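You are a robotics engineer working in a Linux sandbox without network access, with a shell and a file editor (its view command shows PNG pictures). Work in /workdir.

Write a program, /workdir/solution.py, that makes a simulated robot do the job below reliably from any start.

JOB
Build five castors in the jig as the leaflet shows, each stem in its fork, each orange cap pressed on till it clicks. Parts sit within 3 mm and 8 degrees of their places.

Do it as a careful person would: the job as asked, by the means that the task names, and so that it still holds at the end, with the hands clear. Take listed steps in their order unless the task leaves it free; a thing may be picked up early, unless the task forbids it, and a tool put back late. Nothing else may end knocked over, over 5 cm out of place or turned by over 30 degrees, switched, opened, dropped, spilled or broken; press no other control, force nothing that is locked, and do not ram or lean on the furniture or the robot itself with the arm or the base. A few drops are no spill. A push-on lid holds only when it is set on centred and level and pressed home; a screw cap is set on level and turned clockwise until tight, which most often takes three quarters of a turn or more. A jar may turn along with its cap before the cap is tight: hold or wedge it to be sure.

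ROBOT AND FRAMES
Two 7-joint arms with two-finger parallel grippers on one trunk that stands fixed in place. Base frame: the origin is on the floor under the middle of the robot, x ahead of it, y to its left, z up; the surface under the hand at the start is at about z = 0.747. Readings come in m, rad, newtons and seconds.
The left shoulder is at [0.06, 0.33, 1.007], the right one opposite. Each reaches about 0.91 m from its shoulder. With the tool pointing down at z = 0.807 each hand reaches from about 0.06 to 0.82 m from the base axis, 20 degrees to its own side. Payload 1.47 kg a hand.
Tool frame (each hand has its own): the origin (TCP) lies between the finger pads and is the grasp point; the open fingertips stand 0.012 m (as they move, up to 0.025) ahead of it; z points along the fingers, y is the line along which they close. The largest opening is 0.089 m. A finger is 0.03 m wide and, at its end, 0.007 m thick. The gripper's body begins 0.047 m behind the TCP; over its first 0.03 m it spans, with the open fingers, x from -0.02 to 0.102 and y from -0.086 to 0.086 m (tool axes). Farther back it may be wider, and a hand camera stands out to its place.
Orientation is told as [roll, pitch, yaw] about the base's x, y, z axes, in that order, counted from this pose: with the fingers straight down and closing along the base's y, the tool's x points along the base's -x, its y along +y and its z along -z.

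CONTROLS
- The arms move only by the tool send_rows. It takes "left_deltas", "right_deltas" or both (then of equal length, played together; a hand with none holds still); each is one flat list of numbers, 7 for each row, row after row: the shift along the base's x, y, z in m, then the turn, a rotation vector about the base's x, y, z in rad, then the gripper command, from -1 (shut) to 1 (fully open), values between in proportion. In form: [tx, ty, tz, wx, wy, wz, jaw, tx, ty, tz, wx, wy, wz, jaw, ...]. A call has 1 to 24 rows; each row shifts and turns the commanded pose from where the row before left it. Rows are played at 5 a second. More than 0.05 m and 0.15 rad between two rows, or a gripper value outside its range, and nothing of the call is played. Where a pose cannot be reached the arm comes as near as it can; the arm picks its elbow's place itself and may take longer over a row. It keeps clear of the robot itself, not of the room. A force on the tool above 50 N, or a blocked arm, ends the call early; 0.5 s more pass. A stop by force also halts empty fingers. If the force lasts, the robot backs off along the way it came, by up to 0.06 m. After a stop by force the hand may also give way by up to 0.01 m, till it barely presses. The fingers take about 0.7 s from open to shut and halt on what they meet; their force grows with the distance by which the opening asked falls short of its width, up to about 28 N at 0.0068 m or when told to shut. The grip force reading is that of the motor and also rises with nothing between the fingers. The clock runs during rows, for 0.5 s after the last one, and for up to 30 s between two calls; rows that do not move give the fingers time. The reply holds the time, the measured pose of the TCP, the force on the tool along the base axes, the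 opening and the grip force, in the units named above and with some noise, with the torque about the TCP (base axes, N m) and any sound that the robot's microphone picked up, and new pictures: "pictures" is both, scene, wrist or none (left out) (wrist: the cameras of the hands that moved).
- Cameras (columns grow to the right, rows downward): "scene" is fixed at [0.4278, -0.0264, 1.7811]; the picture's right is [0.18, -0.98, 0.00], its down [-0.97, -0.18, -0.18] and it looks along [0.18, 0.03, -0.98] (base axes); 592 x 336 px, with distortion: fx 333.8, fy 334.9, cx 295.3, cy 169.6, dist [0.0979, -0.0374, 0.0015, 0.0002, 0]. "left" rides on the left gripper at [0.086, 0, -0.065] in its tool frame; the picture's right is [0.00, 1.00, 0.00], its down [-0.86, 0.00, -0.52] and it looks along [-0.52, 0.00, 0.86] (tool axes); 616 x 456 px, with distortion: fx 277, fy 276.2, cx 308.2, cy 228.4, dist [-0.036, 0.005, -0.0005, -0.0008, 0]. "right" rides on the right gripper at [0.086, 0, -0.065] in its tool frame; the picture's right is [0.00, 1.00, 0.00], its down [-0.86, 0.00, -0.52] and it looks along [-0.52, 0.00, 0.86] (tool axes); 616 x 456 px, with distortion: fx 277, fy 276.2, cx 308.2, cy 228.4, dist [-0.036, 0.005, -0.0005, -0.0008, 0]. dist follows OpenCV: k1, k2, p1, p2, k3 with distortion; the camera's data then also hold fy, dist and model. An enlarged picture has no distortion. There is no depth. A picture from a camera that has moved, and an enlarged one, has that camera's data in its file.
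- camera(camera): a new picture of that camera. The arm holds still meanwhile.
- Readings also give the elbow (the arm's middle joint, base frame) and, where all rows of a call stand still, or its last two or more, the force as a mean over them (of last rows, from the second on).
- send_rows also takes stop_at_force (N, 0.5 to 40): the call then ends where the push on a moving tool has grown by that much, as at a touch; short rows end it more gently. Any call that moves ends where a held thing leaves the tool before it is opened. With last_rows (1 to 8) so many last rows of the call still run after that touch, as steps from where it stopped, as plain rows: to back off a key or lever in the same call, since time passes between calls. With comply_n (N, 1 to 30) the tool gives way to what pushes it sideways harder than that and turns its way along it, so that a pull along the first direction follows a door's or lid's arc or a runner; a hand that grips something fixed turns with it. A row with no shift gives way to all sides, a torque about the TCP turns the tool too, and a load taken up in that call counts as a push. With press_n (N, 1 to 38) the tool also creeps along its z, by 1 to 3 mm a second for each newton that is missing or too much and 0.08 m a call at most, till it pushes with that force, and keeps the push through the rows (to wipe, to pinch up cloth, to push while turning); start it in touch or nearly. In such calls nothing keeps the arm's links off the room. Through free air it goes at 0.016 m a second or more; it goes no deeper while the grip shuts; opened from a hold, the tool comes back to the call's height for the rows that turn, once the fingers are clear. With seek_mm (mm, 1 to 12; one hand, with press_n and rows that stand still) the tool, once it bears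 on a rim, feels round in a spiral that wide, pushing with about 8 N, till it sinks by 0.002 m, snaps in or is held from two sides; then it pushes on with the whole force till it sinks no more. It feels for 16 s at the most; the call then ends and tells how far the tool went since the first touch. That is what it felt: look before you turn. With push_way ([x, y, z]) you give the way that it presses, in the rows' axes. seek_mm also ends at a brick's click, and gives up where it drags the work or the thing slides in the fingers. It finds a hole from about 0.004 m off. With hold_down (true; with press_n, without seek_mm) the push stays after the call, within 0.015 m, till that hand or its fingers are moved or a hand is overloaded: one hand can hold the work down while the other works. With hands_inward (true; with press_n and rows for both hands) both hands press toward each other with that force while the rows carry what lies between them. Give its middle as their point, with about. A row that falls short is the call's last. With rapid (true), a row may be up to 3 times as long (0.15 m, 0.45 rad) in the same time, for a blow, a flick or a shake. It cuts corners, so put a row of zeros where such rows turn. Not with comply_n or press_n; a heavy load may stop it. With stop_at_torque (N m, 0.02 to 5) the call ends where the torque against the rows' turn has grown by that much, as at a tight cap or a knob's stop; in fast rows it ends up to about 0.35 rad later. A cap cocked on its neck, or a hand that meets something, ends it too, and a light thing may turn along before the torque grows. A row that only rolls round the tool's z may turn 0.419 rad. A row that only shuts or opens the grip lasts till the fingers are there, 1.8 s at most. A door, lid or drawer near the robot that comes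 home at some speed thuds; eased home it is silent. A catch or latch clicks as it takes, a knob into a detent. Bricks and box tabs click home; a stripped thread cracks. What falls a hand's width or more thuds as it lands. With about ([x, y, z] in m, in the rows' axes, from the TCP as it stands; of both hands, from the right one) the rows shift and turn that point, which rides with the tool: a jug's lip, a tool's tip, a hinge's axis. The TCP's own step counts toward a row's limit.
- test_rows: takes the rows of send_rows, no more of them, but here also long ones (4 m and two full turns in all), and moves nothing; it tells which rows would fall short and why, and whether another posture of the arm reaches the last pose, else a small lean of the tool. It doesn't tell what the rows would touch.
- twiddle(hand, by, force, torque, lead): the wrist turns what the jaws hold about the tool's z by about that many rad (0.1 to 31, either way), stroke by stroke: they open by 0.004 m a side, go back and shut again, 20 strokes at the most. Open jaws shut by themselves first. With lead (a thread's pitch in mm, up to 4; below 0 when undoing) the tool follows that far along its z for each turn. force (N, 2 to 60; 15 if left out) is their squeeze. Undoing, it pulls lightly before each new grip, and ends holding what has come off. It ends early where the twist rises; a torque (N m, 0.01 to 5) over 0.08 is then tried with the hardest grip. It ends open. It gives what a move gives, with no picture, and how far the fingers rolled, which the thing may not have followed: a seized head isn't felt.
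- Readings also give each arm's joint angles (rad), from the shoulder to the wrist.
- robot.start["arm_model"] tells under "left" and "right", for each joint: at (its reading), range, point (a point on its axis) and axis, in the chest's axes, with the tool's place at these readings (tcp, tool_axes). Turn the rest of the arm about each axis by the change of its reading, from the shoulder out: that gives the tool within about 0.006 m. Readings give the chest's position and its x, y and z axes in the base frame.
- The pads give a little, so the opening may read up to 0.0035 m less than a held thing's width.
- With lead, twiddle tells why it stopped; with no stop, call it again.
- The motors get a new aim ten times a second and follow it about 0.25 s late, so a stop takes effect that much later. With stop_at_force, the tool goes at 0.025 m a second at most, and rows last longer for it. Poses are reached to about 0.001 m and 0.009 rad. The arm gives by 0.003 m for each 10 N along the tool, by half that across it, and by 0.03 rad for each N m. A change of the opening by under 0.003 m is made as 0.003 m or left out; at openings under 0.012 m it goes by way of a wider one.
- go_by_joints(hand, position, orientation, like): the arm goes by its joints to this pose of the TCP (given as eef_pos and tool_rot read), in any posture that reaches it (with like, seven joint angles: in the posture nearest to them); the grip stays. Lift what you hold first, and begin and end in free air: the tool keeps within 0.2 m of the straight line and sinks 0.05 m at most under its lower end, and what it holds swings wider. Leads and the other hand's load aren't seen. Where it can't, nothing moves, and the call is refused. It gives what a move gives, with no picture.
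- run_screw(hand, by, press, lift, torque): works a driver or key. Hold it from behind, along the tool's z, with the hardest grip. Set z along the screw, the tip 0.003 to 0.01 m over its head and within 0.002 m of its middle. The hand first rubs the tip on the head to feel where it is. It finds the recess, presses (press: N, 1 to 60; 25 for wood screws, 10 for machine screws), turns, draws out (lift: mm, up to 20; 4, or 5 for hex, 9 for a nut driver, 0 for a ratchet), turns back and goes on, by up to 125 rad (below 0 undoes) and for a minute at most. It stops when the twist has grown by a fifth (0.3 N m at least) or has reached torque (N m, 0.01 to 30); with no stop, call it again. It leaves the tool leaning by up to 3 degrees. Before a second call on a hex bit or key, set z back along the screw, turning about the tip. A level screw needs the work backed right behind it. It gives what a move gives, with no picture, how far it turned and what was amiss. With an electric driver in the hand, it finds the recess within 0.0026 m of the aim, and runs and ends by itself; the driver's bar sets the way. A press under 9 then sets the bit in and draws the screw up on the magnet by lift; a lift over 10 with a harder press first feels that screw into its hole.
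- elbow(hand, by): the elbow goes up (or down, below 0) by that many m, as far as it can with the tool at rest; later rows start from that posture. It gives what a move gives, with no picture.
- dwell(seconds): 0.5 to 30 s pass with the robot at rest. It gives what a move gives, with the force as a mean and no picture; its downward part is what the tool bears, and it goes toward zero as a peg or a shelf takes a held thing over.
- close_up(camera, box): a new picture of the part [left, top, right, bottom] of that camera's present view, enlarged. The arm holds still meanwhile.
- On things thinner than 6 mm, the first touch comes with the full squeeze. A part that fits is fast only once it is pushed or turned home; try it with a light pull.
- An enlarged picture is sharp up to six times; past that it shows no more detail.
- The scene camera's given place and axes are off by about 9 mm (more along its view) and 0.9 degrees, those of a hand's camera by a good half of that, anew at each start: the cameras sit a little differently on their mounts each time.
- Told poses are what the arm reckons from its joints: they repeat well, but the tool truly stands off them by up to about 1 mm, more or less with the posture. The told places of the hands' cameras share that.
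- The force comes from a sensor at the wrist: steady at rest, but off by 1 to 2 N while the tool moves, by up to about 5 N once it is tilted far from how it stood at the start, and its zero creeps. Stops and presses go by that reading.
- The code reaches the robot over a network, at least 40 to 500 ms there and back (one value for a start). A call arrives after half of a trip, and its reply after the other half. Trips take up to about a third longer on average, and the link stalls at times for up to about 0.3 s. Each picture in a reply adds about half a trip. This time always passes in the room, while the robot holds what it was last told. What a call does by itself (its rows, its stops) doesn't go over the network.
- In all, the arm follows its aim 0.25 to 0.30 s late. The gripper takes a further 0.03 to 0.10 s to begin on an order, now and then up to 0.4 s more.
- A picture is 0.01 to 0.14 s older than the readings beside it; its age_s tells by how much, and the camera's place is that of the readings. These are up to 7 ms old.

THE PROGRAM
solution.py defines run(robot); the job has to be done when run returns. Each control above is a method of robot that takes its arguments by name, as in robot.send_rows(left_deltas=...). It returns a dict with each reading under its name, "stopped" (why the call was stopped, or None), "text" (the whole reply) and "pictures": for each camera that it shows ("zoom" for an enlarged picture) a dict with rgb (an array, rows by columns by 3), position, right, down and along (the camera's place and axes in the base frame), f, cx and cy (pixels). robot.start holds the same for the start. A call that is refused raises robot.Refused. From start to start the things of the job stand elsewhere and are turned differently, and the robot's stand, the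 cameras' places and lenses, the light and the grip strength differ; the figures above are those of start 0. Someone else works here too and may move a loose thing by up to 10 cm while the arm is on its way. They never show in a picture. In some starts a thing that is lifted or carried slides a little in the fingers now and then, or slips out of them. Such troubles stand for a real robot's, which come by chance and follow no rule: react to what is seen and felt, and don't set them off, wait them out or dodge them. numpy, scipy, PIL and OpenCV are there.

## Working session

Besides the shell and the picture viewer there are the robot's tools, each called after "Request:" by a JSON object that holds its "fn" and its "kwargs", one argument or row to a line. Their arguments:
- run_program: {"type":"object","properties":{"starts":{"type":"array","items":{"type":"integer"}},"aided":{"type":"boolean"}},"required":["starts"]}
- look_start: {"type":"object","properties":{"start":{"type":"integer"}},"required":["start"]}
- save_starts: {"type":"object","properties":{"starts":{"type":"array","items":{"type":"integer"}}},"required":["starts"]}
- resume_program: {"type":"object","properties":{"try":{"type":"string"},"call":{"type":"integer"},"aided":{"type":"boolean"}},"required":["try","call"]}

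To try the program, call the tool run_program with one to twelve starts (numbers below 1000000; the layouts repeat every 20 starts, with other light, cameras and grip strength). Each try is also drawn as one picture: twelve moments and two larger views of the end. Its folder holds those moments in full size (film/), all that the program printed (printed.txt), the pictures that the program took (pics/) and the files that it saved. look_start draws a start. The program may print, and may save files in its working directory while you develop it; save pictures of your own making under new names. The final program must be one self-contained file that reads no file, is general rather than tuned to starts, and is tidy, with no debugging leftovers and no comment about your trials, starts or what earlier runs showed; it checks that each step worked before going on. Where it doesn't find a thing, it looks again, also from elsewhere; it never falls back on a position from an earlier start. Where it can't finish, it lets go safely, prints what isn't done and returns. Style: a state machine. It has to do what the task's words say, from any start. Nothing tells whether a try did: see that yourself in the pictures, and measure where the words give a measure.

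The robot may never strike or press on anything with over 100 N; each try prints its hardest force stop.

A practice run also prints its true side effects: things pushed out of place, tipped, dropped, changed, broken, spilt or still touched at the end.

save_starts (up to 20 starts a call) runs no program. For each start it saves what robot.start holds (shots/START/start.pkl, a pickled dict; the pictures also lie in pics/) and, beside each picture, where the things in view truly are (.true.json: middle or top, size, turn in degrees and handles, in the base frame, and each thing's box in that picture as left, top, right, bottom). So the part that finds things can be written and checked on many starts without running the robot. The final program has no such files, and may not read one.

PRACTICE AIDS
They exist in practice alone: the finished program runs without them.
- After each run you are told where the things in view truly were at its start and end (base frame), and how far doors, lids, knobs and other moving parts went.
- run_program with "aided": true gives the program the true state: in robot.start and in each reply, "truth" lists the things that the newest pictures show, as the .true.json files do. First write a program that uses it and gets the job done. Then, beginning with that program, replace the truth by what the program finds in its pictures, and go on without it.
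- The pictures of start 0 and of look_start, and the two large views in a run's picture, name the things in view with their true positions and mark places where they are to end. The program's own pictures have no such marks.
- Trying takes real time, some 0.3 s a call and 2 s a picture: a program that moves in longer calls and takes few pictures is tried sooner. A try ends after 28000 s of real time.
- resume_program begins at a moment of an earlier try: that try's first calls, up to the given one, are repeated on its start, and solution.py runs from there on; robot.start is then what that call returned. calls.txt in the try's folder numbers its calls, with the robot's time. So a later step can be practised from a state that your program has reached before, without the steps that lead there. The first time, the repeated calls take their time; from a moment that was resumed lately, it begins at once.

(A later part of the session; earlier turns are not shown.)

```bash
cd /workdir && cat dev/p3_find.py
```

```text
# ---------------------------------------------------------------------------
# Finding the jig and the parts
# ---------------------------------------------------------------------------

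SURE = 0.7
AXLE_SEEN = 0.33
SIGHTS = Rotation.from_quat(np.random.default_rng(0).normal(size=(500, 4))).apply(UP)


def find_jig(view, near, span, heights):
    """The pose at which the five blue rings match the picture best, if they do."""
    step, half = 0.003, 42
    low = near - span - half * step
    grid = np.stack(np.meshgrid(*[np.arange(-half, half + 1) * step] * 2, indexing='ij'), -1)
    best, found = 0.3, None
    for z in heights:
        blue, shown = view.plan(BLUE, low, near + span + half * step, z, step)
        blue = np.clip(blue - ndimage.grey_opening(blue, 7), 0, 0.25) * shown
        blue = cv2.GaussianBlur(blue.astype(np.float32), (0, 0), 1)
        for yaw in np.radians(np.arange(0, 360, 4)):
            centres = Pose.level([0, 0, 0], yaw)(RINGS)[:, :2]
            radius = np.linalg.norm(grid[:, :, None] - centres, axis=-1).min(-1)
            template = np.exp(-0.5 * ((radius - 0.028) / 0.004) ** 2).astype(np.float32)
            match = cv2.matchTemplate(blue, template, cv2.TM_CCOEFF_NORMED)
            cell = np.unravel_index(np.argmax(match), match.shape)
            if match[cell] > best:
                best, found = match[cell], Pose.level([*(low[:2] + (np.array(cell) + half) * step), z], yaw)
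    return found


def calibrate(views, jig):
    """The camera's true place on its mount and the jig's pose, from several views of the rings,
    with the share of the rings' edges that they explain."""
    pattern = [Outline(RING_SHAPE[0].points + ring, BLUE, 1) for ring in RINGS]
    seen = []
    for view in views:
        rough = scan(view, pattern, jig, on_plane(0.016) + [shift(UP, 0.012)], (17, 17, 7))[0]
        seen.append([fit([view], RING_SHAPE, rough @ Pose.level(ring), in_space(0.003)).pose for ring in RINGS])

    def unpack(x):
        for view in views:
            view.remount(x[:6])
        pose = jig.moved(np.r_[x[6:9], UP * x[9]])
        return pose, [pose @ Pose.level(ring) for ring in RINGS]

    def misfit(x):
        rings = unpack(x)[1]
        return np.concatenate([e.misfit(rings[k]) + e.weight * e.sign * x[10] for k, e in edges] + [20 * x[:10]])

    x = np.zeros(11)
    for width, scale in ((2, 5.0), (3, 0.6), (2, 0.4), (2, 0.4)):
        edges = [(k, Edges(view, RING_SHAPE, ring, spacing=5).snap(ring, width))
                 for view, rings in zip(views, seen) for k, ring in enumerate(rings)]
        x = least_squares(misfit, x, loss='cauchy', f_scale=scale, x_scale=[MM] * 10 + [0.1]).x
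        pose, rings = unpack(x)
        seen = [rings] * len(views)
    return x[:6], pose, np.concatenate([e.found & (np.abs(e.offset) < 1.2) for _, e in edges]).mean()


def blobs(view, kind, near, span, level, screens=(), least=0.06):
    """Where the picture shows something of a part's colour and size, the plainest first."""
    step = 0.002
    channel, radius, z = (ORANGE, 0.011, level + 0.008) if kind is CAP else (GREY, 0.021, level + 0.018)
    image, shown = view.plan(channel, near - span, near + span, z, step, screens)
    if channel == GREY:
        image = -np.log(image) / 2.5

    def blurred(size):
        return (ndimage.gaussian_filter(image * shown, size * radius / step)
                / (ndimage.gaussian_filter(shown * 1.0, size * radius / step) + 0.02))

    image = image - np.median(image[shown]) if shown.any() else image
    relief = (blurred(0.55) - blurred(1.4)) * shown
    peaks = (relief == ndimage.maximum_filter(relief, int(radius / step) * 2 + 1)) & (relief > least)
    cells = sorted(np.argwhere(peaks), key=lambda cell: -relief[tuple(cell)])
    return [np.r_[near[:2] - span + cell * step, z] for cell in cells]


def has_axle(view, pose):
    """How clearly an axle stands out from a wheel."""
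    heights = np.arange(0.012, 0.047, 0.002)
    across = np.cross(pose.R[:, 2], pose.p - view.camera.p)
    across /= np.linalg.norm(across) + 1e-9
    line = pose(np.outer(heights, UP))
    seen = view.shows(line)
    grey = view.values(GREY, view.project(line[:, None] + np.outer([-6.5, -2.5, 0, 2.5, 6.5], across) * MM))
    step = np.abs(np.log(grey[:, [1, 3]] / grey[:, [0, 4]])).sum(1)
    return float(np.median(step[seen])) if seen.any() else 0.0


def is_reversed(views, pose):
    """Whether a cap lies the other way round, going by the face in which its bore shows."""
    votes = 0
    for view in views:
        sight = view.camera.p - pose.p
        facing = pose.R[:, 2] @ sight / np.linalg.norm(sight)
        if abs(facing) > 0.7:
            middle, rim = (view.values(GREY, view.project(pose(loop(r, 5 * np.sign(facing))))) for r in (1.5, 7))
            votes += facing * (math.log(rim.mean() / middle.mean()) - 0.3)
    return votes > 0


def swivel(kind, pose, angle):
    return [] if kind.round else [spin(pose.R[:, 2], angle)]


def any_way(kind, pose, length, angle):
    return in_space(length) + [spin(pose.R[:, 0], angle), spin(pose.R[:, 1], angle)] + swivel(kind, pose, angle)


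def refit(views, kind, pose, span, screens=()):
    """Finds a part anew that has kept its height and its tilt, and lies within span of the pose."""
    count = 2 * math.ceil(span / 0.0015) + 1
    twist = swivel(kind, pose, 0.15)
    pose = scan(views[-1], kind.shape, pose, on_plane(span) + twist, (count, count) + (5,) * len(twist), screens)[0]
    result = fit(views, kind.shape, pose, on_plane(0.003) + twist, screens)
    return Part(kind, result.pose, result.support)


def identify(view, spot, level):
    """The wheel or body that explains a dark spot best."""
    wheel = refit([view], PLAIN_WHEEL, Pose.level([*spot[:2], level + PLAIN_WHEEL.rest]), 0.016)
    if has_axle(view, wheel.pose) > AXLE_SEEN:
        wheel = refit([view], AXLE_WHEEL, wheel.pose, 0.0015)
    if wheel.support > 0.78:
        return wheel
    trials = [Pose.level([*spot[:2], level + BODY.rest], yaw).stepped(x=-0.012)
              for yaw in np.radians(np.arange(0, 360, 15))]
    matches = sorted((scan(view, BODY_SHAPE, trial, on_plane(0.027), (19, 19), reach=3) for trial in trials),
                     key=lambda match: -match[1])
    return max(wheel, *(refit([view], BODY, pose, 0.004) for pose, _ in matches[:2]), key=lambda part: part.support)


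def find_parts(view, near, span, level):
    """The parts that the picture shows standing on the level, within span of a point."""
    found = [identify(view, spot, level) for spot in blobs(view, BODY, near, span, level)]
    found += [refit([view], CAP, Pose.level([*spot[:2], level + CAP.rest]), 0.005)
              for spot in blobs(view, CAP, near, span, level)]
    return [part for part in found if part.support > SURE and view.shows(part.points).mean() > 0.85]


def settle(views, kind, pose, jig, others):
    """Fits a part that lies about so to several views; it is taken to lie level,
    and in its place on the board or on a floor, where the pictures allow that."""
    screens = [other.figure for other in others if kind is BODY]  # dark on dark shows no edge

    def fitted(start, freedom):
        return fit(views, kind.shape, start, freedom, screens)

    result = fitted(pose, any_way(kind, pose, 0.004, 0.1))
    if (kind is PLAIN_WHEEL and result.pose.tilt > math.pi / 2) or (kind is CAP and is_reversed(views, result.pose)):
        pose = result.pose.moved(spin(result.pose.R[:, 0], math.pi))
        result = fitted(pose, any_way(kind, pose, 0.002, 0.1))
    pose = result.pose
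    plumb = UP * np.sign(pose.R[2, 2])
    if angle_between(pose.R[:, 2], plumb) < (0.07 if kind is not CAP else 0.75 if plumb[2] > 0 else 0.3):
        pose = Pose(pose.p, Rotation.align_vectors([plumb], [pose.R[:, 2]])[0].as_matrix() @ pose.R)
        result = fitted(pose, in_space(0.003) + swivel(kind, pose, 0.1))
        gap = jig.p[2] + BOARDS + kind.rest - result.pose.p[2]
        if abs(gap) > 0.002 or kind is not BODY or plumb[2] < 0:
            gap = -headroom(jig, Part(kind, result.pose).points, -0.002).min()
        if abs(gap) < 0.0035:
            result = fitted(result.pose.raised(gap), on_plane(0.003) + swivel(kind, pose, 0.1))
    return Part(kind, result.pose, result.support)


def examine(views, part, jig, others):
    """A known part as closer views show it."""
    kind = part.kind
    pose = refit(views[-1:], kind, part.pose, 0.006).pose
    options = [settle(views, kind, pose, jig, others)]
    if options[0].support < 0.8:
        pose = wander(views, kind.shape, pose, any_way(kind, pose, 0.003, 0.15))[0]
        options += [settle(views, kind, start, jig, others) for start in (pose, part.pose)]
    return max(options, key=lambda option: option.support)


@lru_cache
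def skin_and_rims(kind):
    """Points just inside the dark or orange bulk of a part and, for each line of sight, just off its outline."""
    solids = [o.points for o in kind.shape if o.face is None and o.sign] or [points_of(WHEEL_FACES)]
    corners = np.vstack(solids)
    points = np.random.default_rng(0).uniform(corners.min(0) - 0.01, corners.max(0) + 0.01, (12000, 3))
    planes = [ConvexHull(solid).equations for solid in solids]
    height = np.min([(points @ plane[:, :3].T + plane[:, 3]).max(1) for plane in planes], 0)
    skin, air = points[(-0.002 < height) & (height < 0)], points[(0.003 < height) & (height < 0.007)]
    gaps = [KDTree(np.cross(skin, sight)).query(np.cross(air, sight))[0] for sight in SIGHTS]
    return skin[:70], np.array([air[gap > 0.004][:32] for gap in gaps])


def bulk_in(view, kind, points):
    """How far each point looks like the part's bulk (0 to 1)."""
    if kind is CAP:
        value = view.values(ORANGE, view.project(points))
        look = (value - np.median(value)) / 0.25
    else:
        value = np.log(view.values(GREY, view.project(points)))
        dark, light = np.percentile(value, [3, 70])
        look = 1.4 * (light - value) / (light - dark)
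    return ndimage.gaussian_filter(np.clip(look, 0, 1), 0.8)


def guesses(views, kind, spot, jig, others, count=50):
    """Poses near the spot in which a part fills the bulk that the views show, clear of the other parts."""
    step, random = 0.002, np.random.default_rng(0)
    low = np.r_[spot[:2] - 0.09, jig.p[2] - 0.02]
    grid = low + step * np.stack(np.meshgrid(*map(np.arange, (90, 90, 58)), indexing='ij'), -1)
    bulks = [bulk_in(view, kind, grid) for view in views]
    room = np.min(bulks, 0)
    for other in others:
        if distance(other.pose.p, spot) < 0.12:
            radii = np.array([11, 11, 7] if other.kind is CAP else [20, 20, 8]) * MM
            room[np.linalg.norm(other.pose.inverse()(grid) / radii, axis=-1) < 1] = -1
    room[headroom(jig, grid) < -0.002] = -2
    skin, rims = skin_and_rims(kind)
    middle = skin.mean(0)

    def mean(volume, points, places, axes):
        cells = ((points - middle) @ axes.transpose(0, 2, 1) + (places - low)[:, None]) / step + 0.5
        return volume.take(np.ravel_multi_index(np.moveaxis(cells.astype(int), -1, 0), room.shape, 'clip')).mean(1)

    def score(places, axes):
        sights = [np.abs((view.camera.p - spot) @ axes @ SIGHTS.T).argmax(1) for view in views]
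        around = [mean(bulk, rims[sight], places, axes) for bulk, sight in zip(bulks, sights)]
        return mean(room, skin, places, axes) - 0.7 * np.mean(around, 0)

    odds = (np.maximum(room, 0.01) ** 3 * np.exp(-0.5 * (distance(grid, spot) / 0.016) ** 2)).ravel()
    places = random.choice(grid.reshape(-1, 3), 20000, p=odds / odds.sum())
    axes = Rotation.from_quat(random.normal(size=(len(places), 4))).as_matrix()
    scores = score(places, axes)
    for keep, spread in ((3000, 1), (3000, 1), (1000, 0.8), (1000, 0.6), (600, 0.4), (600, 0.3)):
        best = np.argsort(-scores)[:keep]
        places, axes, scores = places[best], axes[best], scores[best]
        for _ in range(8):
            twists = random.normal(0, spread, (2, keep, 3))
            trial = places + 0.004 * twists[0], turn(0.25 * twists[1]) @ axes
            new = score(*trial)
            better = new > scores
            places[better], axes[better], scores[better] = trial[0][better], trial[1][better], new[better]
    marks = np.array([UP, -UP]) * 0.025 if kind.round else skin
    poses = []
    for k in np.argsort(-scores):
        pose = Pose(places[k] - axes[k] @ middle, axes[k])
        if len(poses) < count and all(np.abs(pose(marks) - other(marks)).max() > 0.01 for other in poses):
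            poses.append(pose)
    return poses


def locate(views, kind, spot, jig, others):
    """The poses that a part may have which lies near the spot in any way."""
    trials = [wander(views, kind.shape, pose, any_way(kind, pose, 0.003, 0.15))
              for pose in guesses(views, kind, spot, jig, others)]
    parts = [settle(views, kind, pose, jig, others) for pose, _ in sorted(trials, key=lambda trial: -trial[1])[:10]]
    return [part for part in parts if headroom(jig, part.points, -0.002).min() > -0.004
            and (kind is not AXLE_WHEEL or max(has_axle(view, part.pose) for view in views) > AXLE_SEEN)]


def track(view, kind, held, search=False):
    """A held part's pose in the tool's frame, as an enlarged picture shows it."""
    x, y, z = view.tool.R.T
    pose = view.tool @ held
    swing = spin(y, 1) + shift(np.cross(y, pose.p - view.tool([0, 0, 0.018])), 1)
    if search:
        ways = [shift(x, 0.006), shift(z, 0.01)] + ([] if kind.round else [0.25 * swing, spin(pose.R[:, 2], 0.2)])
        pose = scan(view, kind.shape, pose, ways, (7, 13, 7, 5)[:len(ways)], reach=5)[0]
    ways = [shift(x, 0.0005), shift(y, 0.0003), shift(z, 0.001), 0.005 * swing]
    if not kind.round:
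        ways += [spin(pose.R[:, 2], 0.02), spin(x, 0.005)]
    result = fit([view], kind.shape, pose, ways, widths=(8, 5, 3, 3))
    return Part(kind, view.tool.inverse() @ result.pose, result.support)
```

```bash
cd /workdir && cat dev/p1_geometry.py
```

```text
"""Builds five twin-wheel castors in the jig, in the order of the leaflet:
axle wheels into the rings, bodies on the axles, plain wheels, then the caps."""
import math
from dataclasses import dataclass
from enum import Enum, auto
from functools import lru_cache, partial

import cv2
import numpy as np
from scipy import ndimage
from scipy.optimize import least_squares
from scipy.spatial import ConvexHull, KDTree
from scipy.spatial.transform import Rotation

# ---------------------------------------------------------------------------
# Geometry
# ---------------------------------------------------------------------------

MM = 0.001
UP = np.array([0.0, 0.0, 1.0])
TOOL_DOWN = np.diag([-1.0, 1.0, -1.0])


def turn(vector):
    return Rotation.from_rotvec(vector).as_matrix()


def wrap(angle, period=2 * math.pi):
    return (angle + period / 2) % period - period / 2


def distance(a, b):
    """How far two points lie apart as seen from above."""
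    return np.linalg.norm(np.subtract(a, b)[..., :2], axis=-1)


def angle_between(a, b):
    return math.acos(np.clip(a @ b, -1, 1))


def heading(angle):
    return np.array([math.cos(angle), math.sin(angle), 0.0])


def tool_axes(yaw, lean):
    """The tool turned about the vertical, its fingers leaning away from the camera."""
    return turn(UP * yaw) @ turn([0, -lean, 0]) @ TOOL_DOWN


def slope(tool):
    return angle_between(tool.R[:, 2], -UP)


@dataclass(eq=False)
class Pose:
    p: np.ndarray
    R: np.ndarray

    @staticmethod
    def level(p, yaw=0.0):
        return Pose(np.array(p, float), turn(UP * yaw))

    def __call__(self, points):
        return np.asarray(points) @ self.R.T + self.p

    def __matmul__(self, other):
        return Pose(self(other.p), self.R @ other.R)

    def inverse(self):
        return Pose(-self.R.T @ self.p, self.R.T)

    def moved(self, twist):
        """Shifted by twist[:3] and turned about its own origin by twist[3:]."""
        return Pose(self.p + twist[:3], turn(twist[3:]) @ self.R)

    def twist_to(self, other):
        return np.r_[other.p - self.p, Rotation.from_matrix(other.R @ self.R.T).as_rotvec()]

    def raised(self, height):
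        return Pose(self.p + UP * height, self.R)

    def stepped(self, x=0.0, y=0.0, z=0.0):
        """Shifted along its own axes."""
        return Pose(self([x, y, z]), self.R)

    @property
    def yaw(self):
        return math.atan2(self.R[1, 0] - self.R[0, 1], self.R[0, 0] + self.R[1, 1])

    @property
    def tilt(self):
        return angle_between(self.R[:, 2], UP)


# ---------------------------------------------------------------------------
# Shapes of the parts (mm; origin in the middle of the part, z along the axle)
# ---------------------------------------------------------------------------

GREY, BLUE, ORANGE = range(3)


@dataclass(eq=False)
class Outline:
    """A convex solid, or a loop on a face; sign tells whether its inside is higher
    (1) or lower (-1) in the picture's channel than its outside, or either (0)."""
    points: np.ndarray
    channel: int = GREY
    sign: int = -1
    face: np.ndarray = None
    hole: bool = False


def loop(radius, z, count=40, start=0.0, end=360.0):
    a = np.radians(np.linspace(start, end, count, endpoint=end - start < 360))
    return np.stack([radius * np.cos(a), radius * np.sin(a), np.full(count, z)], 1) * MM


def lathe(*profile):
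    return np.vstack([loop(radius, z) for radius, z in profile])


def along_stem(*profile):
    return lathe(*profile)[:, [2, 0, 1]] + STEM_OFFSET


def prism(corners, half):
    rim = np.vstack(np.linspace(corners, np.roll(corners, 1, 0), 3, endpoint=False))
    return np.array([(x, y, z) for x, y in rim for z in (-half, half)]) * MM


def arc(radii, half, start, end):
    return np.vstack([loop(r, z, 5, start, end) for r in radii for z in (-half, half)])


STEM_OFFSET = np.array([0, -17.8, 0]) * MM

TYRE = Outline(lathe((23.3, -8), (24.7, -6.5), (25, 0), (24.7, 6.5), (23.3, 8)), sign=0)
WHEEL_FACES = [Outline(loop(21.4, 8), face=UP), Outline(loop(21.4, -8), face=-UP)]
AXLE = Outline(lathe((4, 8), (4, 48.4), (3.4, 49)), sign=0)
PLAIN_WHEEL_SHAPE = [TYRE, *WHEEL_FACES]
AXLE_WHEEL_SHAPE = [TYRE, AXLE, *WHEEL_FACES]
BODY_SHAPE = [
    Outline(lathe((21.8, -5.5), (21.8, 5.5))),
    Outline(lathe((7, -8.4), (7, 8.4))),
    Outline(prism([(0, -21.9), (19.4, -24.8), (30, -24.5), (30, -7), (27, -3), (0, 0)], 5.4)),
    Outline(along_stem((4, 16), (8.1, 20), (8.1, 40))),
    Outline(along_stem((5.5, 40), (5.5, 61), (4, 62.5)), sign=0),
    *(Outline(arc((27, 29.3), 16.6, a, a + 21.6)) for a in (-8.6, 13, 34.5, 56)),
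    Outline(np.vstack([arc((27,), 5.5, -8.6, 77.6), arc((0,), 5.5, 0, 0)])),
]
CAP_SHAPE = [Outline(lathe((11, -5.3), (11, 2.5), (8.85, 4.8)), ORANGE, 1)]
RING_SHAPE = [Outline(lathe((29.5, 0), (29.5, 5.6)), BLUE, 1),
              *(Outline(loop(r, z), BLUE, -1, UP, hole=True) for r, z in ((25.4, 0), (25.4, 3.7), (27.2, 5.6)))]
FORK_SHAPE = [Outline(prism([(46.5, -29.5), (54.5, -29.5), (54.5, -6.5), (46.5, -6.5)], 14.5) + UP * 0.0145, BLUE, 1)]
PEG_SHAPE = [Outline(lathe((7, -19), (7, -8))), Outline(lathe((3.3, -8), (3.3, 6))),
             Outline(prism([(46, -25), (54, -25), (54, -11), (46, -11)], 6.5) - UP * 0.012)]

# The jig's frame lies on its plate, amid the five rings, with x along the stems.
RINGS = np.array([(-42, -85, 0), (-42, 0, 0), (-42, 85, 0), (63, -42.5, 0), (63, 42.5, 0)]) * MM
TABLE, BOARDS = -0.012, -0.004
SLABS = np.array([(-77, -127, 131, 127, 0), (-87, 147, 300, 298, -4), (-87, -298, 300, -143, -4)]) * MM


def headroom(jig, points, margin=0.0):
    """How high points lie over the table, or over the plate or a board if they are within margin of it."""
    local, ground = jig.inverse()(points), TABLE
    for slab in SLABS:
        over = ((local[..., :2] > slab[:2] - margin) & (local[..., :2] < slab[2:4] + margin)).all(-1)
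        ground = np.where(over, slab[4], ground)
    return local[..., 2] - ground


def points_of(shape):
    return np.vstack([outline.points for outline in shape])


def surface_of(shape):
    """Points all along the edges of a shape's solids."""
    facets = np.vstack([o.points[ConvexHull(o.points).simplices] for o in shape if o.face is None])
    points = np.linspace(facets, np.roll(facets, 1, 1), 12).reshape(-1, 3)
    return points[np.unique(np.round(points / 0.0015), axis=0, return_index=True)[1]]


# ---------------------------------------------------------------------------
# The gripper, and the ways in which it can hold each part
# ---------------------------------------------------------------------------

ALL_YAWS = np.radians(np.arange(0, 360, 8))
LEANS = (0, 0.08, 0.16, -0.16, 0.22, 0.28, -0.28, 0.34, 0.42, 0.5)


def fingertip(gap):
    """How far the fingertips stand ahead of the TCP; they swing on 55 mm links."""
    return math.sqrt(0.055 ** 2 - (gap / 2 - 0.0089) ** 2) - 0.030


def gripper_boxes(gap):
    """Lowest and highest corners, in the tool's frame, of the camera, the wrist, the palm and the fingers."""
    tip, pad = fingertip(gap), gap / 2
    boxes = [((0.024, -0.045, -0.1), (0.102, 0.045, -0.047)), ((-0.055, -0.055, -0.25), (0.055, 0.055, -0.1)),
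             ((-0.03, -0.09, -0.1), (0.024, 0.09, -0.045))]
    for side in (-1, 1):
        for inner, outer, back, front in ((0, 0.008, 0.045, 0), (0, 0.016, 0.045, 0.014), (0.002, 0.045, 0.09, 0.036)):
            boxes.append(((-0.0155, side * (pad + inner), tip - back), (0.0155, side * (pad + outer), tip - front)))
    return np.sort(np.array(boxes), axis=1)


@lru_cache
def gripper_points(gap, count=6):
    """A grid of points in each of the gripper's boxes."""
    shares = np.stack(np.meshgrid(*[np.linspace(0, 1, count)] * 3), -1).reshape(-1, 3)
    return np.vstack([low + shares * (high - low) for low, high in gripper_boxes(gap)])


@dataclass(eq=False)
class Grip:
    tool: Pose  # in the part's frame
    width: float
    opening: float
    risk: float = 0.0

    @property
    def slant(self):
        """The angle between the fingers and the axle."""
        return math.pi - self.tool.tilt

    def altered(self, aside=0.0, back=0.0, slack=1.0):
        """The same grip set aside, less deep or less widely opened."""
        opening = min(self.opening, self.width + slack)
        risk = 40 * abs(aside) + 200 * back + 30 * (self.opening - opening)
        return Grip(self.tool.stepped(x=aside, z=-back), self.width, opening, self.risk + risk)


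def grips_from_end(contact, depth, width, opening, yaws=ALL_YAWS, leans=LEANS, flip=0.0, aside=0.0):
    """Grips along the axle, with the fingertips reaching past the point of contact by depth.
    Leaning fingers are set aside by so much, which brings their lower corners nearer to it."""
    grips = []
    for lean in leans:
        for yaw in np.multiply(yaws, math.cos(flip)):
            tool = Pose(contact, turn([flip, 0, 0]) @ tool_axes(yaw, lean))
            ahead = depth - (0.013 - aside) * abs(lean) - fingertip(width)
            grips.append(Grip(tool.stepped(x=-aside * np.sign(lean), z=ahead), width, opening))
    return grips


def grips_from_side(contact, depth, width, opening, across, ways, asides=(0,)):
    """Grips that close across one direction, with the fingers pointing more or less one of the ways."""
    tools = [Pose(contact, np.array([np.cross(across, way), across, way]).T @ turn([0, lean, 0]) @ turn(UP * roll))
             for way in ways for roll in (0, math.pi) for lean in np.arange(-0.75, 0.8, 0.25)]
    return [Grip(tool.stepped(x=aside, z=depth - fingertip(width)), width, opening)
            for tool in tools for aside in asides]


def grips_around(contact, depth, width, opening, axis=UP, asides=(0,)):
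    """Grips across a cylinder, from all around it."""
    ways = [turn(axis * roll) @ [0, 1, 0] for roll in ALL_YAWS]
    return [grip for way in ways
            for grip in grips_from_side(contact, depth, width, opening, np.cross(axis, way), [way], asides)]


@dataclass(eq=False)
class Kind:
    """A sort of part, and how it is handled."""
    name: str
    shape: list
    rest: float          # height of its origin over the board
    seated: float        # the same over the jig's plate, once it is in place
    travel: float        # how far it slides into its place
    grips: list          # those with which it can be set in
    rescue_grips: list   # those for when it has fallen over
    doubt: float = 0.55  # the share of its edges that something else may well show
    round: bool = True

    def __post_init__(self):
        self.surface = surface_of(self.shape)
        self.rescue_grips = [grip for grip in self.rescue_grips if self.bites(grip)]

    def bites(self, grip):
        """Whether both pads meet the part, and nothing wider lies between the fingers."""
        x, y, z = grip.tool.inverse()(self.surface).T
        depth = fingertip(grip.width) - z
        between, on_pads = (np.abs(x) < 0.016) & (depth > -0.001), (np.abs(x) < 0.013) & (depth > 0.0015)
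        return on_pads.any() and np.ptp(y[on_pads]) > grip.width - 0.0015 and np.ptp(y[between]) < grip.width + 0.002


ORIGIN = np.zeros(3)
COMPASS = [heading(quarter * math.pi / 2) for quarter in range(4)]
HOOD = heading(0.61)
HUB_AND_HOOD = HOOD * 0.0037, 0.0065, 0.051, 0.066
ACROSS_HOOD = grips_from_end(*HUB_AND_HOOD, np.radians([125, 135, 145, -55, -45, -65]))
HOOD_YAWS = np.radians(np.r_[105:170:10, -75:-10:10])
ON_EDGE = (grips_around(ORIGIN, 0.007, 0.050, 0.064)
           + grips_from_side(ORIGIN, -0.008, 0.016, 0.032, UP, COMPASS))
AXLE_WHEEL = Kind('axle wheel', AXLE_WHEEL_SHAPE, rest=0.008, seated=0.008, travel=0.006,
                  grips=grips_from_end(UP * 0.035, 0.015, 0.008, 0.034),
                  rescue_grips=ON_EDGE + grips_around(UP * 0.035, 0.005, 0.008, 0.024)
                  + grips_from_end(ORIGIN, 0.004, 0.050, 0.064, flip=math.pi))
BODY = Kind('body', BODY_SHAPE, rest=0.019, seated=0.025, travel=0.041, doubt=0.5, round=False,
            grips=ACROSS_HOOD + [grip.altered(back=0.004) for grip in ACROSS_HOOD],
            rescue_grips=grips_from_end(*HUB_AND_HOOD, HOOD_YAWS)
            + grips_from_end(*HUB_AND_HOOD, HOOD_YAWS, flip=math.pi)
            + grips_around(STEM_OFFSET + [0.058, 0, 0], 0.005, 0.011, 0.024, axis=heading(0))
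            + grips_around(STEM_OFFSET + [0.066, 0, 0], 0.005, 0.011, 0.022, axis=heading(0))
            + grips_from_side(HOOD * 0.028, 0.009, 0.033, 0.046, UP, [-HOOD])
            + grips_from_side(ORIGIN, 0.004, 0.017, 0.032, UP, [HOOD]))
PLAIN_WHEEL = Kind('plain wheel', PLAIN_WHEEL_SHAPE, rest=0.008, seated=0.042, travel=0.023,
                   grips=grips_from_end(ORIGIN, 0.006, 0.050, 0.062), rescue_grips=ON_EDGE)
CAP = Kind('cap', CAP_SHAPE, rest=0.0053, seated=0.0555, travel=0.007, doubt=0.45,
           grips=grips_from_end(ORIGIN, 0.0038, 0.022, 0.036, aside=0.008),
           rescue_grips=grips_around(ORIGIN, 0.003, 0.022, 0.036, asides=(-0.011, 0, 0.011))
           + grips_from_side(ORIGIN, -0.003, 0.010, 0.022, UP, COMPASS)
           + grips_from_end(ORIGIN, -0.0016, 0.022, 0.036, leans=[0], flip=math.pi))
LEAFLET = (AXLE_WHEEL, BODY, PLAIN_WHEEL, CAP)


@dataclass(eq=False)
class Part:
    kind: Kind
    pose: Pose
    support: float = 1.0  # the share of its edges that the pictures showed

    @property
    def likely(self):
        return self.support > self.kind.doubt

    @property
    def points(self):
        return self.pose(points_of(self.kind.shape))

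    @property
    def figure(self):
        return self.kind.shape, self.pose
```

```bash
cd /workdir && cat dev/p4_arm.py dev/p5_plan.py
```

```text
# ---------------------------------------------------------------------------
# The arms
# ---------------------------------------------------------------------------

FULL_OPENING = 0.0888
CAMERA = np.array([0.086, 0, -0.064])
STILL = np.zeros(6)


def angles_of(tool):
    return Rotation.from_matrix(tool.R @ TOOL_DOWN).as_euler('xyz')


def axes_of(angles):
    return Rotation.from_euler('xyz', angles).as_matrix() @ TOOL_DOWN


class Arm:
    """One arm with its gripper and its camera."""

    def __init__(self, robot, hand):
        self.robot, self.hand = robot, hand
        self.side = 1 if hand == 'left' else -1
        chest = Pose(np.array(robot.start['chest position']), np.array(robot.start['chest axes']).T)
        self.shoulder = chest(robot.start['arm_model'][hand]['point'][0])
        self.mount = np.zeros(6)  # how the camera sits off its told place
        self.jig = None           # where this arm finds the jig
        self.opening = FULL_OPENING
        self.clicked = False
        self.read(robot.start)

    def read(self, reply):
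        self.tool = Pose(np.array(reply[self.hand + '_eef_pos']), axes_of(reply[self.hand + '_tool_rot']))
        self.gap = reply[self.hand + '_finger_gap']
        self.joints = reply[self.hand + '_joint angles']
        self.stopped = reply['stopped']
        self.clicked |= any(word in str(reply.get('heard')) for word in ('snap', 'click'))

    def bearing(self, point):
        return math.atan2(point[1] - self.shoulder[1], point[0] - self.shoulder[0])

    def roll(self, tool):
        """How far the wrist is turned from its stop, at which the camera faces the shoulder."""
        return (angles_of(tool)[2] - self.bearing(tool.p)) % (2 * math.pi)

    def stretch(self, tool):
        """The distance from the shoulder to the wrist."""
        flange = tool.p - 0.2466 * tool.R[:, 2] - self.shoulder
        along = flange @ tool.R[:, 2]
        return math.hypot(math.sqrt(flange @ flange - along ** 2) - 0.076, along)

    def reaches(self, tool):
        return 0.25 < self.stretch(tool) < 0.641 and 0.25 < self.roll(tool) < 2 * math.pi - 0.25

    def drawn_in(self, tool):
        """The pose, moved toward the shoulder if it would stretch the arm."""
        for _ in range(4):
            tool = tool.moved(shift(heading(self.bearing(tool.p)), min(0.63 - self.stretch(tool), 0)))
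        return tool

    @property
    def wrist_flipped(self):
        return abs(self.joints[4]) > 1.8 and self.joints[5] < 0

    def is_at(self, target):
        off = self.tool.twist_to(target)
        return np.linalg.norm(off[:3]) < 0.005 and np.linalg.norm(off[3:]) < 0.05

    def send(self, rows, **options):
        jaw = 2 * self.opening / FULL_OPENING - 1
        for first in range(0, len(rows), 24):
            deltas = [float(value) for row in rows[first:first + 24] for value in (*row, jaw)]
            self.read(self.robot.send_rows(**{self.hand + '_deltas': deltas}, pictures='none', **options))
            if self.stopped:
                return False
        return True

    def move(self, *targets, step=0.04, settle=0, **options):
        """Goes through the poses in straight lines and tells whether it got to the last one."""
        rows = []
        for start, target in zip([self.tool, *targets], targets):
            twist = start.twist_to(target)
            count = math.ceil(max(np.linalg.norm(twist[:3]) / step, np.linalg.norm(twist[3:]) / 0.13, 1))
            rows += [twist / count] * count
        return self.send(rows + [STILL] * settle, **options) and self.is_at(targets[-1])

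    def sweep(self, start, target):
        """Poses from start to target on the way round that keeps the wrist off its stop."""
        roll = math.pi + self.side * self.joints[6]
        roll += wrap(self.roll(start) - roll)
        yaw = self.roll(target) + self.bearing(target.p) - roll - self.bearing(start.p)
        rest = start.moved(spin(UP, yaw)).twist_to(target)
        shares = np.linspace(0, 1, 2 + int(abs(yaw) / 0.65))[1:-1]
        between = [self.drawn_in(start.moved(spin(UP, share * yaw)).moved(share * rest)) for share in shares]
        return [start, *between, target]

    def go_by_joints(self, tool, like):
        try:
            self.read(self.robot.go_by_joints(hand=self.hand, position=tool.p.tolist(),
                                              orientation=angles_of(tool).tolist(), like=like))
        except self.robot.Refused:
            return False
        return self.is_at(tool)

    def take_posture(self, tool):
        """Goes to a pose in free air with the elbow up and the wrist clear of its stops."""
        like = [-self.side * self.bearing(tool.p), 0.2, 0, 1.9, 0, 1.2, self.side * (self.roll(tool) - math.pi)]
        return self.go_by_joints(tool, like) or self.move(*self.sweep(self.tool, tool))

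    def face_other_hand(self, tool):
        return self.go_by_joints(tool, [0.2, 0.1, 0, 2.3, 1.5, 1.4, 0])

    def set_fingers(self, opening):
        self.opening = opening
        return self.send([STILL])

    def shut_on(self, grip):
        """Shuts the fingers step by step, as they could wedge on a slanting face."""
        for opening in np.arange(self.opening - 0.004, grip.width - 0.002, -0.004):
            if not self.set_fingers(opening):
                return False
        return self.set_fingers(0) and self.holds(grip)

    def holds(self, grip):
        return abs(self.gap - grip.width) < 0.0035

    def look(self):
        return View(self.robot.camera(camera=self.hand)['pictures'][self.hand], self.tool, self.gap, self.mount)

    def look_between_fingers(self):
        picture = self.robot.close_up(camera=self.hand, box=[168, 180, 448, 387])['pictures']['zoom']
        return View(picture, self.tool, self.gap, self.mount)

    def viewpoint(self, point, roll, lean, way):
        """The pose in which the camera has the point in the open, above the fingers."""
        yaw = self.bearing(point) + roll
        axes, slant = tool_axes(yaw, lean), 0.38 + lean
        camera = point + way * (math.cos(slant) * UP - math.sin(slant) * heading(yaw))
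        return Pose(camera - axes @ CAMERA, axes)

    def viewpoints(self, point, way, count):
        """Poses within reach that show the point from above and then from sides far apart."""
        options = [self.viewpoint(point, roll, lean, way)
                   for lean in (-0.25, 0, 0.2, 0.35, 0.5) for roll in (1.6, 1.0, 0.4, 2.4, 3.2, 4.0, 5.0, 5.8)]
        options = [tool for tool in options if self.reaches(tool)] or options[-6:-5]
        chosen = options[:1]
        while len(chosen) < count:
            chosen.append(max(options, key=lambda tool: min(
                distance(tool(CAMERA), other(CAMERA)) for other in chosen) - 0.4 * max(slope(tool), 0.25)))
        return chosen[:1] + sorted(chosen[1:], key=self.roll)

    def waiting_pose(self, point):
        return Pose(point + [0, self.side * 0.05, 0], tool_axes(self.bearing(point) + 2.5, 0))

    def resting_pose(self):
        bearing = self.side * 0.35
        return Pose(self.shoulder + 0.48 * heading(bearing) - 0.03 * UP, tool_axes(bearing + 0.6, 0))


# ---------------------------------------------------------------------------
# Choosing grips
# ---------------------------------------------------------------------------

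MOST_SLOPE = 0.7    # of the tool
FALLS_RIGHT = 1.85  # the largest slant of a grip from which a part can be laid down right


def clearance(points, gap):
    """The least distance between the gripper and points in the tool's frame."""
    low, high = gripper_boxes(gap).transpose(1, 0, 2)
    outside = np.maximum(np.maximum(low - points[:, None], points[:, None] - high), 0)
    return np.linalg.norm(outside, axis=-1).min(initial=1.0)


def effort(arm, tool, gap, obstacles):
    """How awkward a pose is for the arm; infinite if it is out of reach or too tight."""
    if slope(tool) > MOST_SLOPE or not (arm.reaches(tool) and arm.reaches(tool.raised(0.08))):
        return math.inf
    if headroom(arm.jig, tool(gripper_points(gap)), 0.002).min() < 0:
        return math.inf
    near = obstacles[distance(obstacles, tool.stepped(z=-0.05).p) < 0.13]
    room = clearance(tool.inverse()(np.vstack([near, near - 0.012 * UP])), gap)
    if room < 0.0005:
        return math.inf
    return slope(tool) + 0.1 * abs(arm.roll(tool) - 0.5) + 100 * max(0.008 - room, 0)


def best_placing(arm, goal, held, gap, obstacles):
    """The easiest pose of the tool that brings a held part to its goal, with its effort."""
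    tools = [goal.pose @ Pose.level(ORIGIN, yaw) @ held.inverse() for yaw in (ALL_YAWS if goal.kind.round else [0])]
    return min(((effort(arm, tool, gap, obstacles), tool) for tool in tools), key=lambda pair: pair[0])


def placing_effort(arm, goal, obstacles, grip):
    return best_placing(arm, goal, grip.tool.inverse(), grip.opening, obstacles)[0]


def best_grip(arm, part, grips, obstacles, sequel):
    """The grip that takes the least effort, the sequel's included."""
    picks = [(effort(arm, part.pose @ grip.tool, grip.opening, obstacles) + grip.risk, grip) for grip in grips]
    least, best = math.inf, None
    for cost, grip in sorted(picks, key=lambda pair: pair[0]):
        if cost < least:
            cost += sequel(grip)
            if cost < least:
                least, best = cost, grip
    return best


def tight_grips(part):
    """Ways to take a part out of a narrow place: all its grips, altered as far as they still bite."""
    grips = [grip for grip in part.kind.grips + part.kind.rescue_grips if slope(part.pose @ grip.tool) < MOST_SLOPE]
    grips = [grip.altered(aside, back, 0.007)
             for grip in grips for aside in np.arange(-8, 9, 4) * MM for back in (0, 0.0025)]
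    return [grip for grip in grips if part.kind.bites(grip)]


def taking_over(kind, held, gap):
    """The grip with which the other hand can best take a held part by its proper end, if there is one."""
    giver = held.inverse()(gripper_points(gap))
    for back in (0, 0.0032):
        grips = [grip.altered(back=back) for grip in kind.grips if grip.slant < 0.01 and not grip.risk]
        rooms = [min(clearance(grip.tool.inverse()(giver), grip.opening),
                     clearance((held @ grip.tool)(gripper_points(grip.opening)), gap)) for grip in grips]
        if max(rooms) > (0.0005 if kind is CAP else 0.004):
            return grips[np.argmax(rooms)]
    return None


def meeting(giver, held, grip, point):
    """The part's pose at which two hands that hold it both point as far down as they can."""
    ways = [held.inverse().R[:, 2], grip.tool.R[:, 2]]
    half = angle_between(*ways) / 2
    inward = np.array([0, -giver.side * math.sin(half), 0])
    wanted = [inward - UP * math.cos(half), -inward - UP * math.cos(half)]
    square = np.cross(*ways) if half < 1.55 else grip.tool.R[:, 1]
    axes = Rotation.align_vectors([*wanted, [giver.side, 0, 0]], [*ways, square / np.linalg.norm(square)])[0]
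    return Pose(point, axes.as_matrix())


def righting(kind, held, gap):
    """Axes of the tool that hold a part upright enough to fall right, or else flat on its back."""
    axle = TOOL_DOWN @ held.R[:, 2]
    plumb = UP if angle_between(axle, UP) < FALLS_RIGHT else -UP
    pivot = np.cross(axle, plumb)
    for angle in np.linspace(min(angle_between(axle, plumb), MOST_SLOPE - 0.01), 0, 6):
        tool = Pose(ORIGIN, turn(angle * pivot / (np.linalg.norm(pivot) + 1e-9)) @ TOOL_DOWN)
        if Part(kind, tool @ held).points[:, 2].min() < tool(gripper_points(gap))[:, 2].min() + 0.005:
            break
    return tool.R


def rescue_effort(kind, grip):
    """How hard it is to get a part upright that is held in this grip."""
    held = grip.tool.inverse()
    if grip.slant > FALLS_RIGHT and taking_over(kind, held, grip.width):
        return 2.0
    return 3 * Pose(ORIGIN, righting(kind, held, grip.width) @ held.R).tilt
```

```bash
cd /workdir && sed -n 1,280p dev/p6_job.py
```

```text
# ---------------------------------------------------------------------------
# The job
# ---------------------------------------------------------------------------

CALIBRATION_VIEWS = ((0.7, 0, 0.26), (0.7, 0.4, 0.21), (0.9, 0, 0.17), (2.1, 0.35, 0.22), (2.1, -0.3, 0.22),
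                     (3.5, 0, 0.2))
# Places in the jig's frame; those that come in pairs are given for the left.
BOARD_HALVES = np.array([(0.02, 0.22, 0), (0.2, 0.22, 0)])
SEARCH_SPOTS = [np.array([x, y, 0]) for x in (-0.16, 0.02, 0.2) for y in (-0.22, 0, 0.22)]
FREE_SPOTS = [np.array([-0.17, y, 0]) for y in (0.04, -0.04, -0.12, 0.12)]
MEETING_POINT = np.array([-0.13, 0.02, 0.17])
MEETING_ROLLS = (0, 0.5, -0.5, 1.0, -1.0)
STATION = np.array([0.31, 0.35])

SAFE_HEIGHT = 0.073
TOUCH = 5
MOST_SETBACKS = 25


class State(Enum):
    PREPARE = auto()
    CALIBRATE = auto()
    CHOOSE = auto()
    SEARCH = auto()
    INSPECT = auto()
    APPROACH = auto()
    GRIP = auto()
    HAND_OVER = auto()
    PUT_DOWN = auto()
    CARRY = auto()
    INSERT = auto()
    RELEASE = auto()
    PRESS = auto()
    FINISH = auto()
    DONE = auto()


class Job:
    """The state machine: each state is a method that returns the next state."""

    def __init__(self, robot):
        self.robot = robot
        self.arms = [Arm(robot, 'right'), Arm(robot, 'left')]
        self.jig = None
        self.built = [0] * len(RINGS)  # how many parts each castor has
        self.loose = []                # the parts that are known to lie about
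        self.pegs = []                 # the poses of the holders on which the bodies come
        self.snags = []                # points at which the fingers met something unforeseen
        self.unsearched = []           # places to look over when a part is missing
        self.suspects = []             # spots to look at closely then
        self.cleared = []              # spots where that showed nothing
        self.silent = []               # castors whose cap was pressed without a click
        self.setbacks = 0
        self.part = self.seat = self.hold = None  # the part in work, its castor and the grip on it
        self.held = None               # its pose in the tool's frame
        self.first_sight = None        # the same, as the camera showed it when it was taken
        self.attempts = 0
        self.place = None

    def run(self):
        state = State.PREPARE
        while state is not State.DONE:
            state = getattr(self, state.name.lower())()

    # What is known

    @property
    def wanted(self):
        return LEAFLET[min(self.built)]

    @property
    def open_seats(self):
        return [seat for seat, count in enumerate(self.built) if count == min(self.built)]

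    @property
    def level(self):
        return self.arm.jig.p[2] + BOARDS

    def seated(self, seat, kind):
        return Part(kind, self.arm.jig @ Pose.level(RINGS[seat] + UP * kind.seated))

    def stack(self, seat):
        return [self.seated(seat, kind) for kind in LEAFLET[:self.built[seat]]]

    def parts(self, but=None):
        seated = [part for seat in range(len(RINGS)) for part in self.stack(seat)]
        return [part for part in self.loose + seated if part is not but]

    def figures(self):
        """The shapes and poses of all that is known to stand on the table."""
        forks = [(FORK_SHAPE, self.arm.jig @ Pose.level(ring)) for ring in RINGS]
        return [part.figure for part in self.parts()] + forks + [(PEG_SHAPE, peg) for peg in self.pegs]

    def obstacles(self, part):
        rings = [self.arm.jig(RING_SHAPE[0].points + ring) for ring in RINGS]
        things = [pose(points_of(shape)) for shape, pose in self.figures()
                  if (shape, pose) != part.figure]
        return np.vstack(rings + things + self.snags)

    def note(self, part):
        self.loose = [old for old in self.loose if np.linalg.norm(old.pose.p - part.pose.p) > 0.018] + [part]

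    def note_snag(self, tool):
        gap = self.hold.opening
        self.snags += [tool([0, side * (gap / 2 + 0.004), fingertip(gap) - 0.002]) for side in (-1, 1)]

    def forget(self, part):
        self.loose = [other for other in self.loose if other is not part]

    def on_jig(self, point):
        return distance(self.jig(RINGS), point).min() < 0.07

    def seat_of(self, part):
        """The castor in which a part sits as it should, if any."""
        for seat in self.open_seats:
            goal = self.seated(seat, part.kind).pose
            turned = 0 if part.kind.round else abs(wrap(part.pose.yaw - goal.yaw))
            height, tilt = (0.005, 0.6) if part.kind is CAP else (0.003, 0.07)
            if (distance(part.pose.p, goal.p) < 0.003 and abs(part.pose.p[2] - goal.p[2]) < height
                    and part.pose.tilt < tilt and turned < 0.07):
                return seat
        return None

    def plan_search(self, point):
        places = [point] + sorted((self.jig(spot) for spot in SEARCH_SPOTS), key=lambda spot: distance(spot, point))
        self.unsearched = [(place, way, least) for way, least in ((0.24, 0.11), (0.19, 0.06)) for place in places]
        self.suspects, self.cleared = [], []

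    def setback(self, what, point, look_closely=False):
        """Gives up the part in work for now; it is to be found anew about the point."""
        print(f'{self.part.kind.name}: {what}')
        self.setbacks += 1
        self.forget(self.part)
        self.held = None
        self.plan_search(point)
        if look_closely:
            self.suspects.append(point)
        return State.CHOOSE

    def lost(self):
        self.arm.set_fingers(self.hold.opening)
        return self.setback('it slipped out of the fingers', self.arm.tool.p)

    def completed(self):
        kind = self.wanted
        self.built[self.seat] += 1
        if min(self.built) > LEAFLET.index(kind):
            fellows = [part.pose.p for part in self.loose if LEAFLET.index(part.kind) == min(self.built)]
            self.plan_search(np.mean(fellows or [self.jig.p], 0))
        return State.CHOOSE

    # Moving about

    def lowest(self, tool):
        """The height of the lowest point of the gripper and of what it holds."""
        points = gripper_points(0.02 if self.held is None else self.hold.width, 2)
        if self.held is not None:
            points = np.vstack([points, Part(self.part.kind, self.held).points])
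        return tool(points)[:, 2].min()

    def above(self, tool):
        """The pose over this one in which the gripper, and what it holds, clears all parts."""
        safe = max([self.jig.p[2] + SAFE_HEIGHT] + [part.points[:, 2].max() + 0.012 for part in self.loose])
        return tool.raised(max(safe - self.lowest(tool), 0))

    def travel(self, target):
        """Goes to the pose over the target; from a bad posture, by way of the resting pose."""
        arm = self.arm

        def go():
            return arm.move(*arm.sweep(self.above(arm.tool), self.above(target)), settle=2)

        if not arm.wrist_flipped:
            arrived = go()
            if arm.stopped or (arrived and not arm.wrist_flipped):
                return arrived
        arm.move(self.above(arm.tool).raised(0.07))
        arm.take_posture(arm.resting_pose())
        return go()

    def use(self, arm):
        if arm is not self.arm:
            self.travel(self.arm.resting_pose())
            self.arm = arm

    def look_at(self, point, way, count):
        """Pictures of a point, taken by the hand on its side."""
        side = point[1] - self.jig.p[1]
        if abs(side) > 0.1:
            self.use(self.arms[int(side > 0)])
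        self.arm.opening = FULL_OPENING
        views = []
        for tool in self.arm.viewpoints(np.r_[point[:2], self.jig.p[2]], way, count):
            self.travel(tool)
            views.append(self.arm.look())
        return views

    def survey(self, point, way):
        """Notes the parts that stand on the boards about a point."""
        view, = self.look_at(point, way, 1)
        for part in find_parts(view, point, 0.14, self.level):
            fellows = [other.pose.p for other in self.parts() if other.kind is part.kind]
            expected = len(fellows) < len(RINGS) or distance(fellows, part.pose.p).min() < 0.018
            if expected and abs(headroom(self.arm.jig, part.pose.p) - part.kind.rest) < 0.002:
                self.note(part)
        return view

    # The states

    def prepare(self):
        for arm in self.arms:
            arm.take_posture(arm.resting_pose())
        middle = np.array([0.55, 0, 0.75])
        self.jig = find_jig(View(self.robot.camera(camera='scene')['pictures']['scene']), middle, 0.3, [0.75])
        for aside in (0, -0.2, 0.2):
            if self.jig is None:
                point = middle + [0, aside, 0]
                self.arm.take_posture(self.arm.viewpoint(point, 0.7, 0, 0.35))
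                self.jig = find_jig(self.arm.look(), point, 0.2, [0.75])
        return State.CALIBRATE if self.jig else State.FINISH

    def calibrate(self):
        """Finds out how a hand's camera sits, and where the jig stands for that arm."""
        arm = next(arm for arm in self.arms if arm.jig is None)
        self.use(arm)
        views = []
        for roll, lean, way in CALIBRATION_VIEWS:
            self.travel(arm.viewpoint(self.jig.p, roll + 0.3 * self.setbacks, lean, way))
            views.append(arm.look())
            if len(views) == 1:
                heights = self.jig.p[2] + np.arange(-0.03, 0.031, 0.01)
                self.jig = find_jig(views[0], self.jig.p, 0.06, heights) or self.jig
        mount, jig, share = calibrate(views, self.jig)
        if share < 0.5:
            self.setbacks += 1
            return State.CALIBRATE if self.setbacks < 4 else State.FINISH
        arm.mount, arm.jig, self.jig = mount, jig, jig
        for half in jig(BOARD_HALVES * [1, arm.side, 1]):
            self.survey(half, 0.23)
        self.pegs = [part.pose for part in self.loose if part.kind is BODY]
        self.plan_search(jig.p)
        return State.CHOOSE if all(arm.jig for arm in self.arms) else State.CALIBRATE

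    def choose(self):
        if min(self.built) == len(LEAFLET) or self.setbacks > MOST_SETBACKS:
            return State.FINISH
        parts = [part for part in self.loose if part.kind is self.wanted]
        search = State.INSPECT if self.suspects else State.SEARCH if self.unsearched else State.FINISH
        if len(parts) < len(self.open_seats) and search is not State.FINISH:
            return search
        parts.sort(key=lambda part: (not self.on_jig(part.pose.p), part.pose.p[0]))
        if any(self.plan(part) for part in parts):
            return State.APPROACH
        for part in parts:
            if all(distance(part.pose.p, spot) > 0.02 for spot in self.cleared):
                self.forget(part)
                self.suspects.insert(0, part.pose.p)
                return State.INSPECT
        if self.snags:
            self.snags = []
            return State.CHOOSE
        return search

    def plan(self, part):
        """Settles on an arm, a castor and a grip for the part, if there are any."""
        for arm, seat, grip in self.ways_to_take(part):
            if grip:
                self.part, self.seat, self.hold = part, seat, grip
                self.use(arm)
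                return True
        return False

    def ways_to_take(self, part):
        """First those that lead straight into a castor, then those that turn the part over or only free it."""
        kind, obstacles = part.kind, self.obstacles(part)
        arms = sorted(self.arms, key=lambda arm: distance(arm.shoulder, part.pose.p))
        seats = {arm: sorted(self.open_seats, key=lambda seat: arm.side * self.jig(RINGS[seat])[1]) for arm in arms}
```

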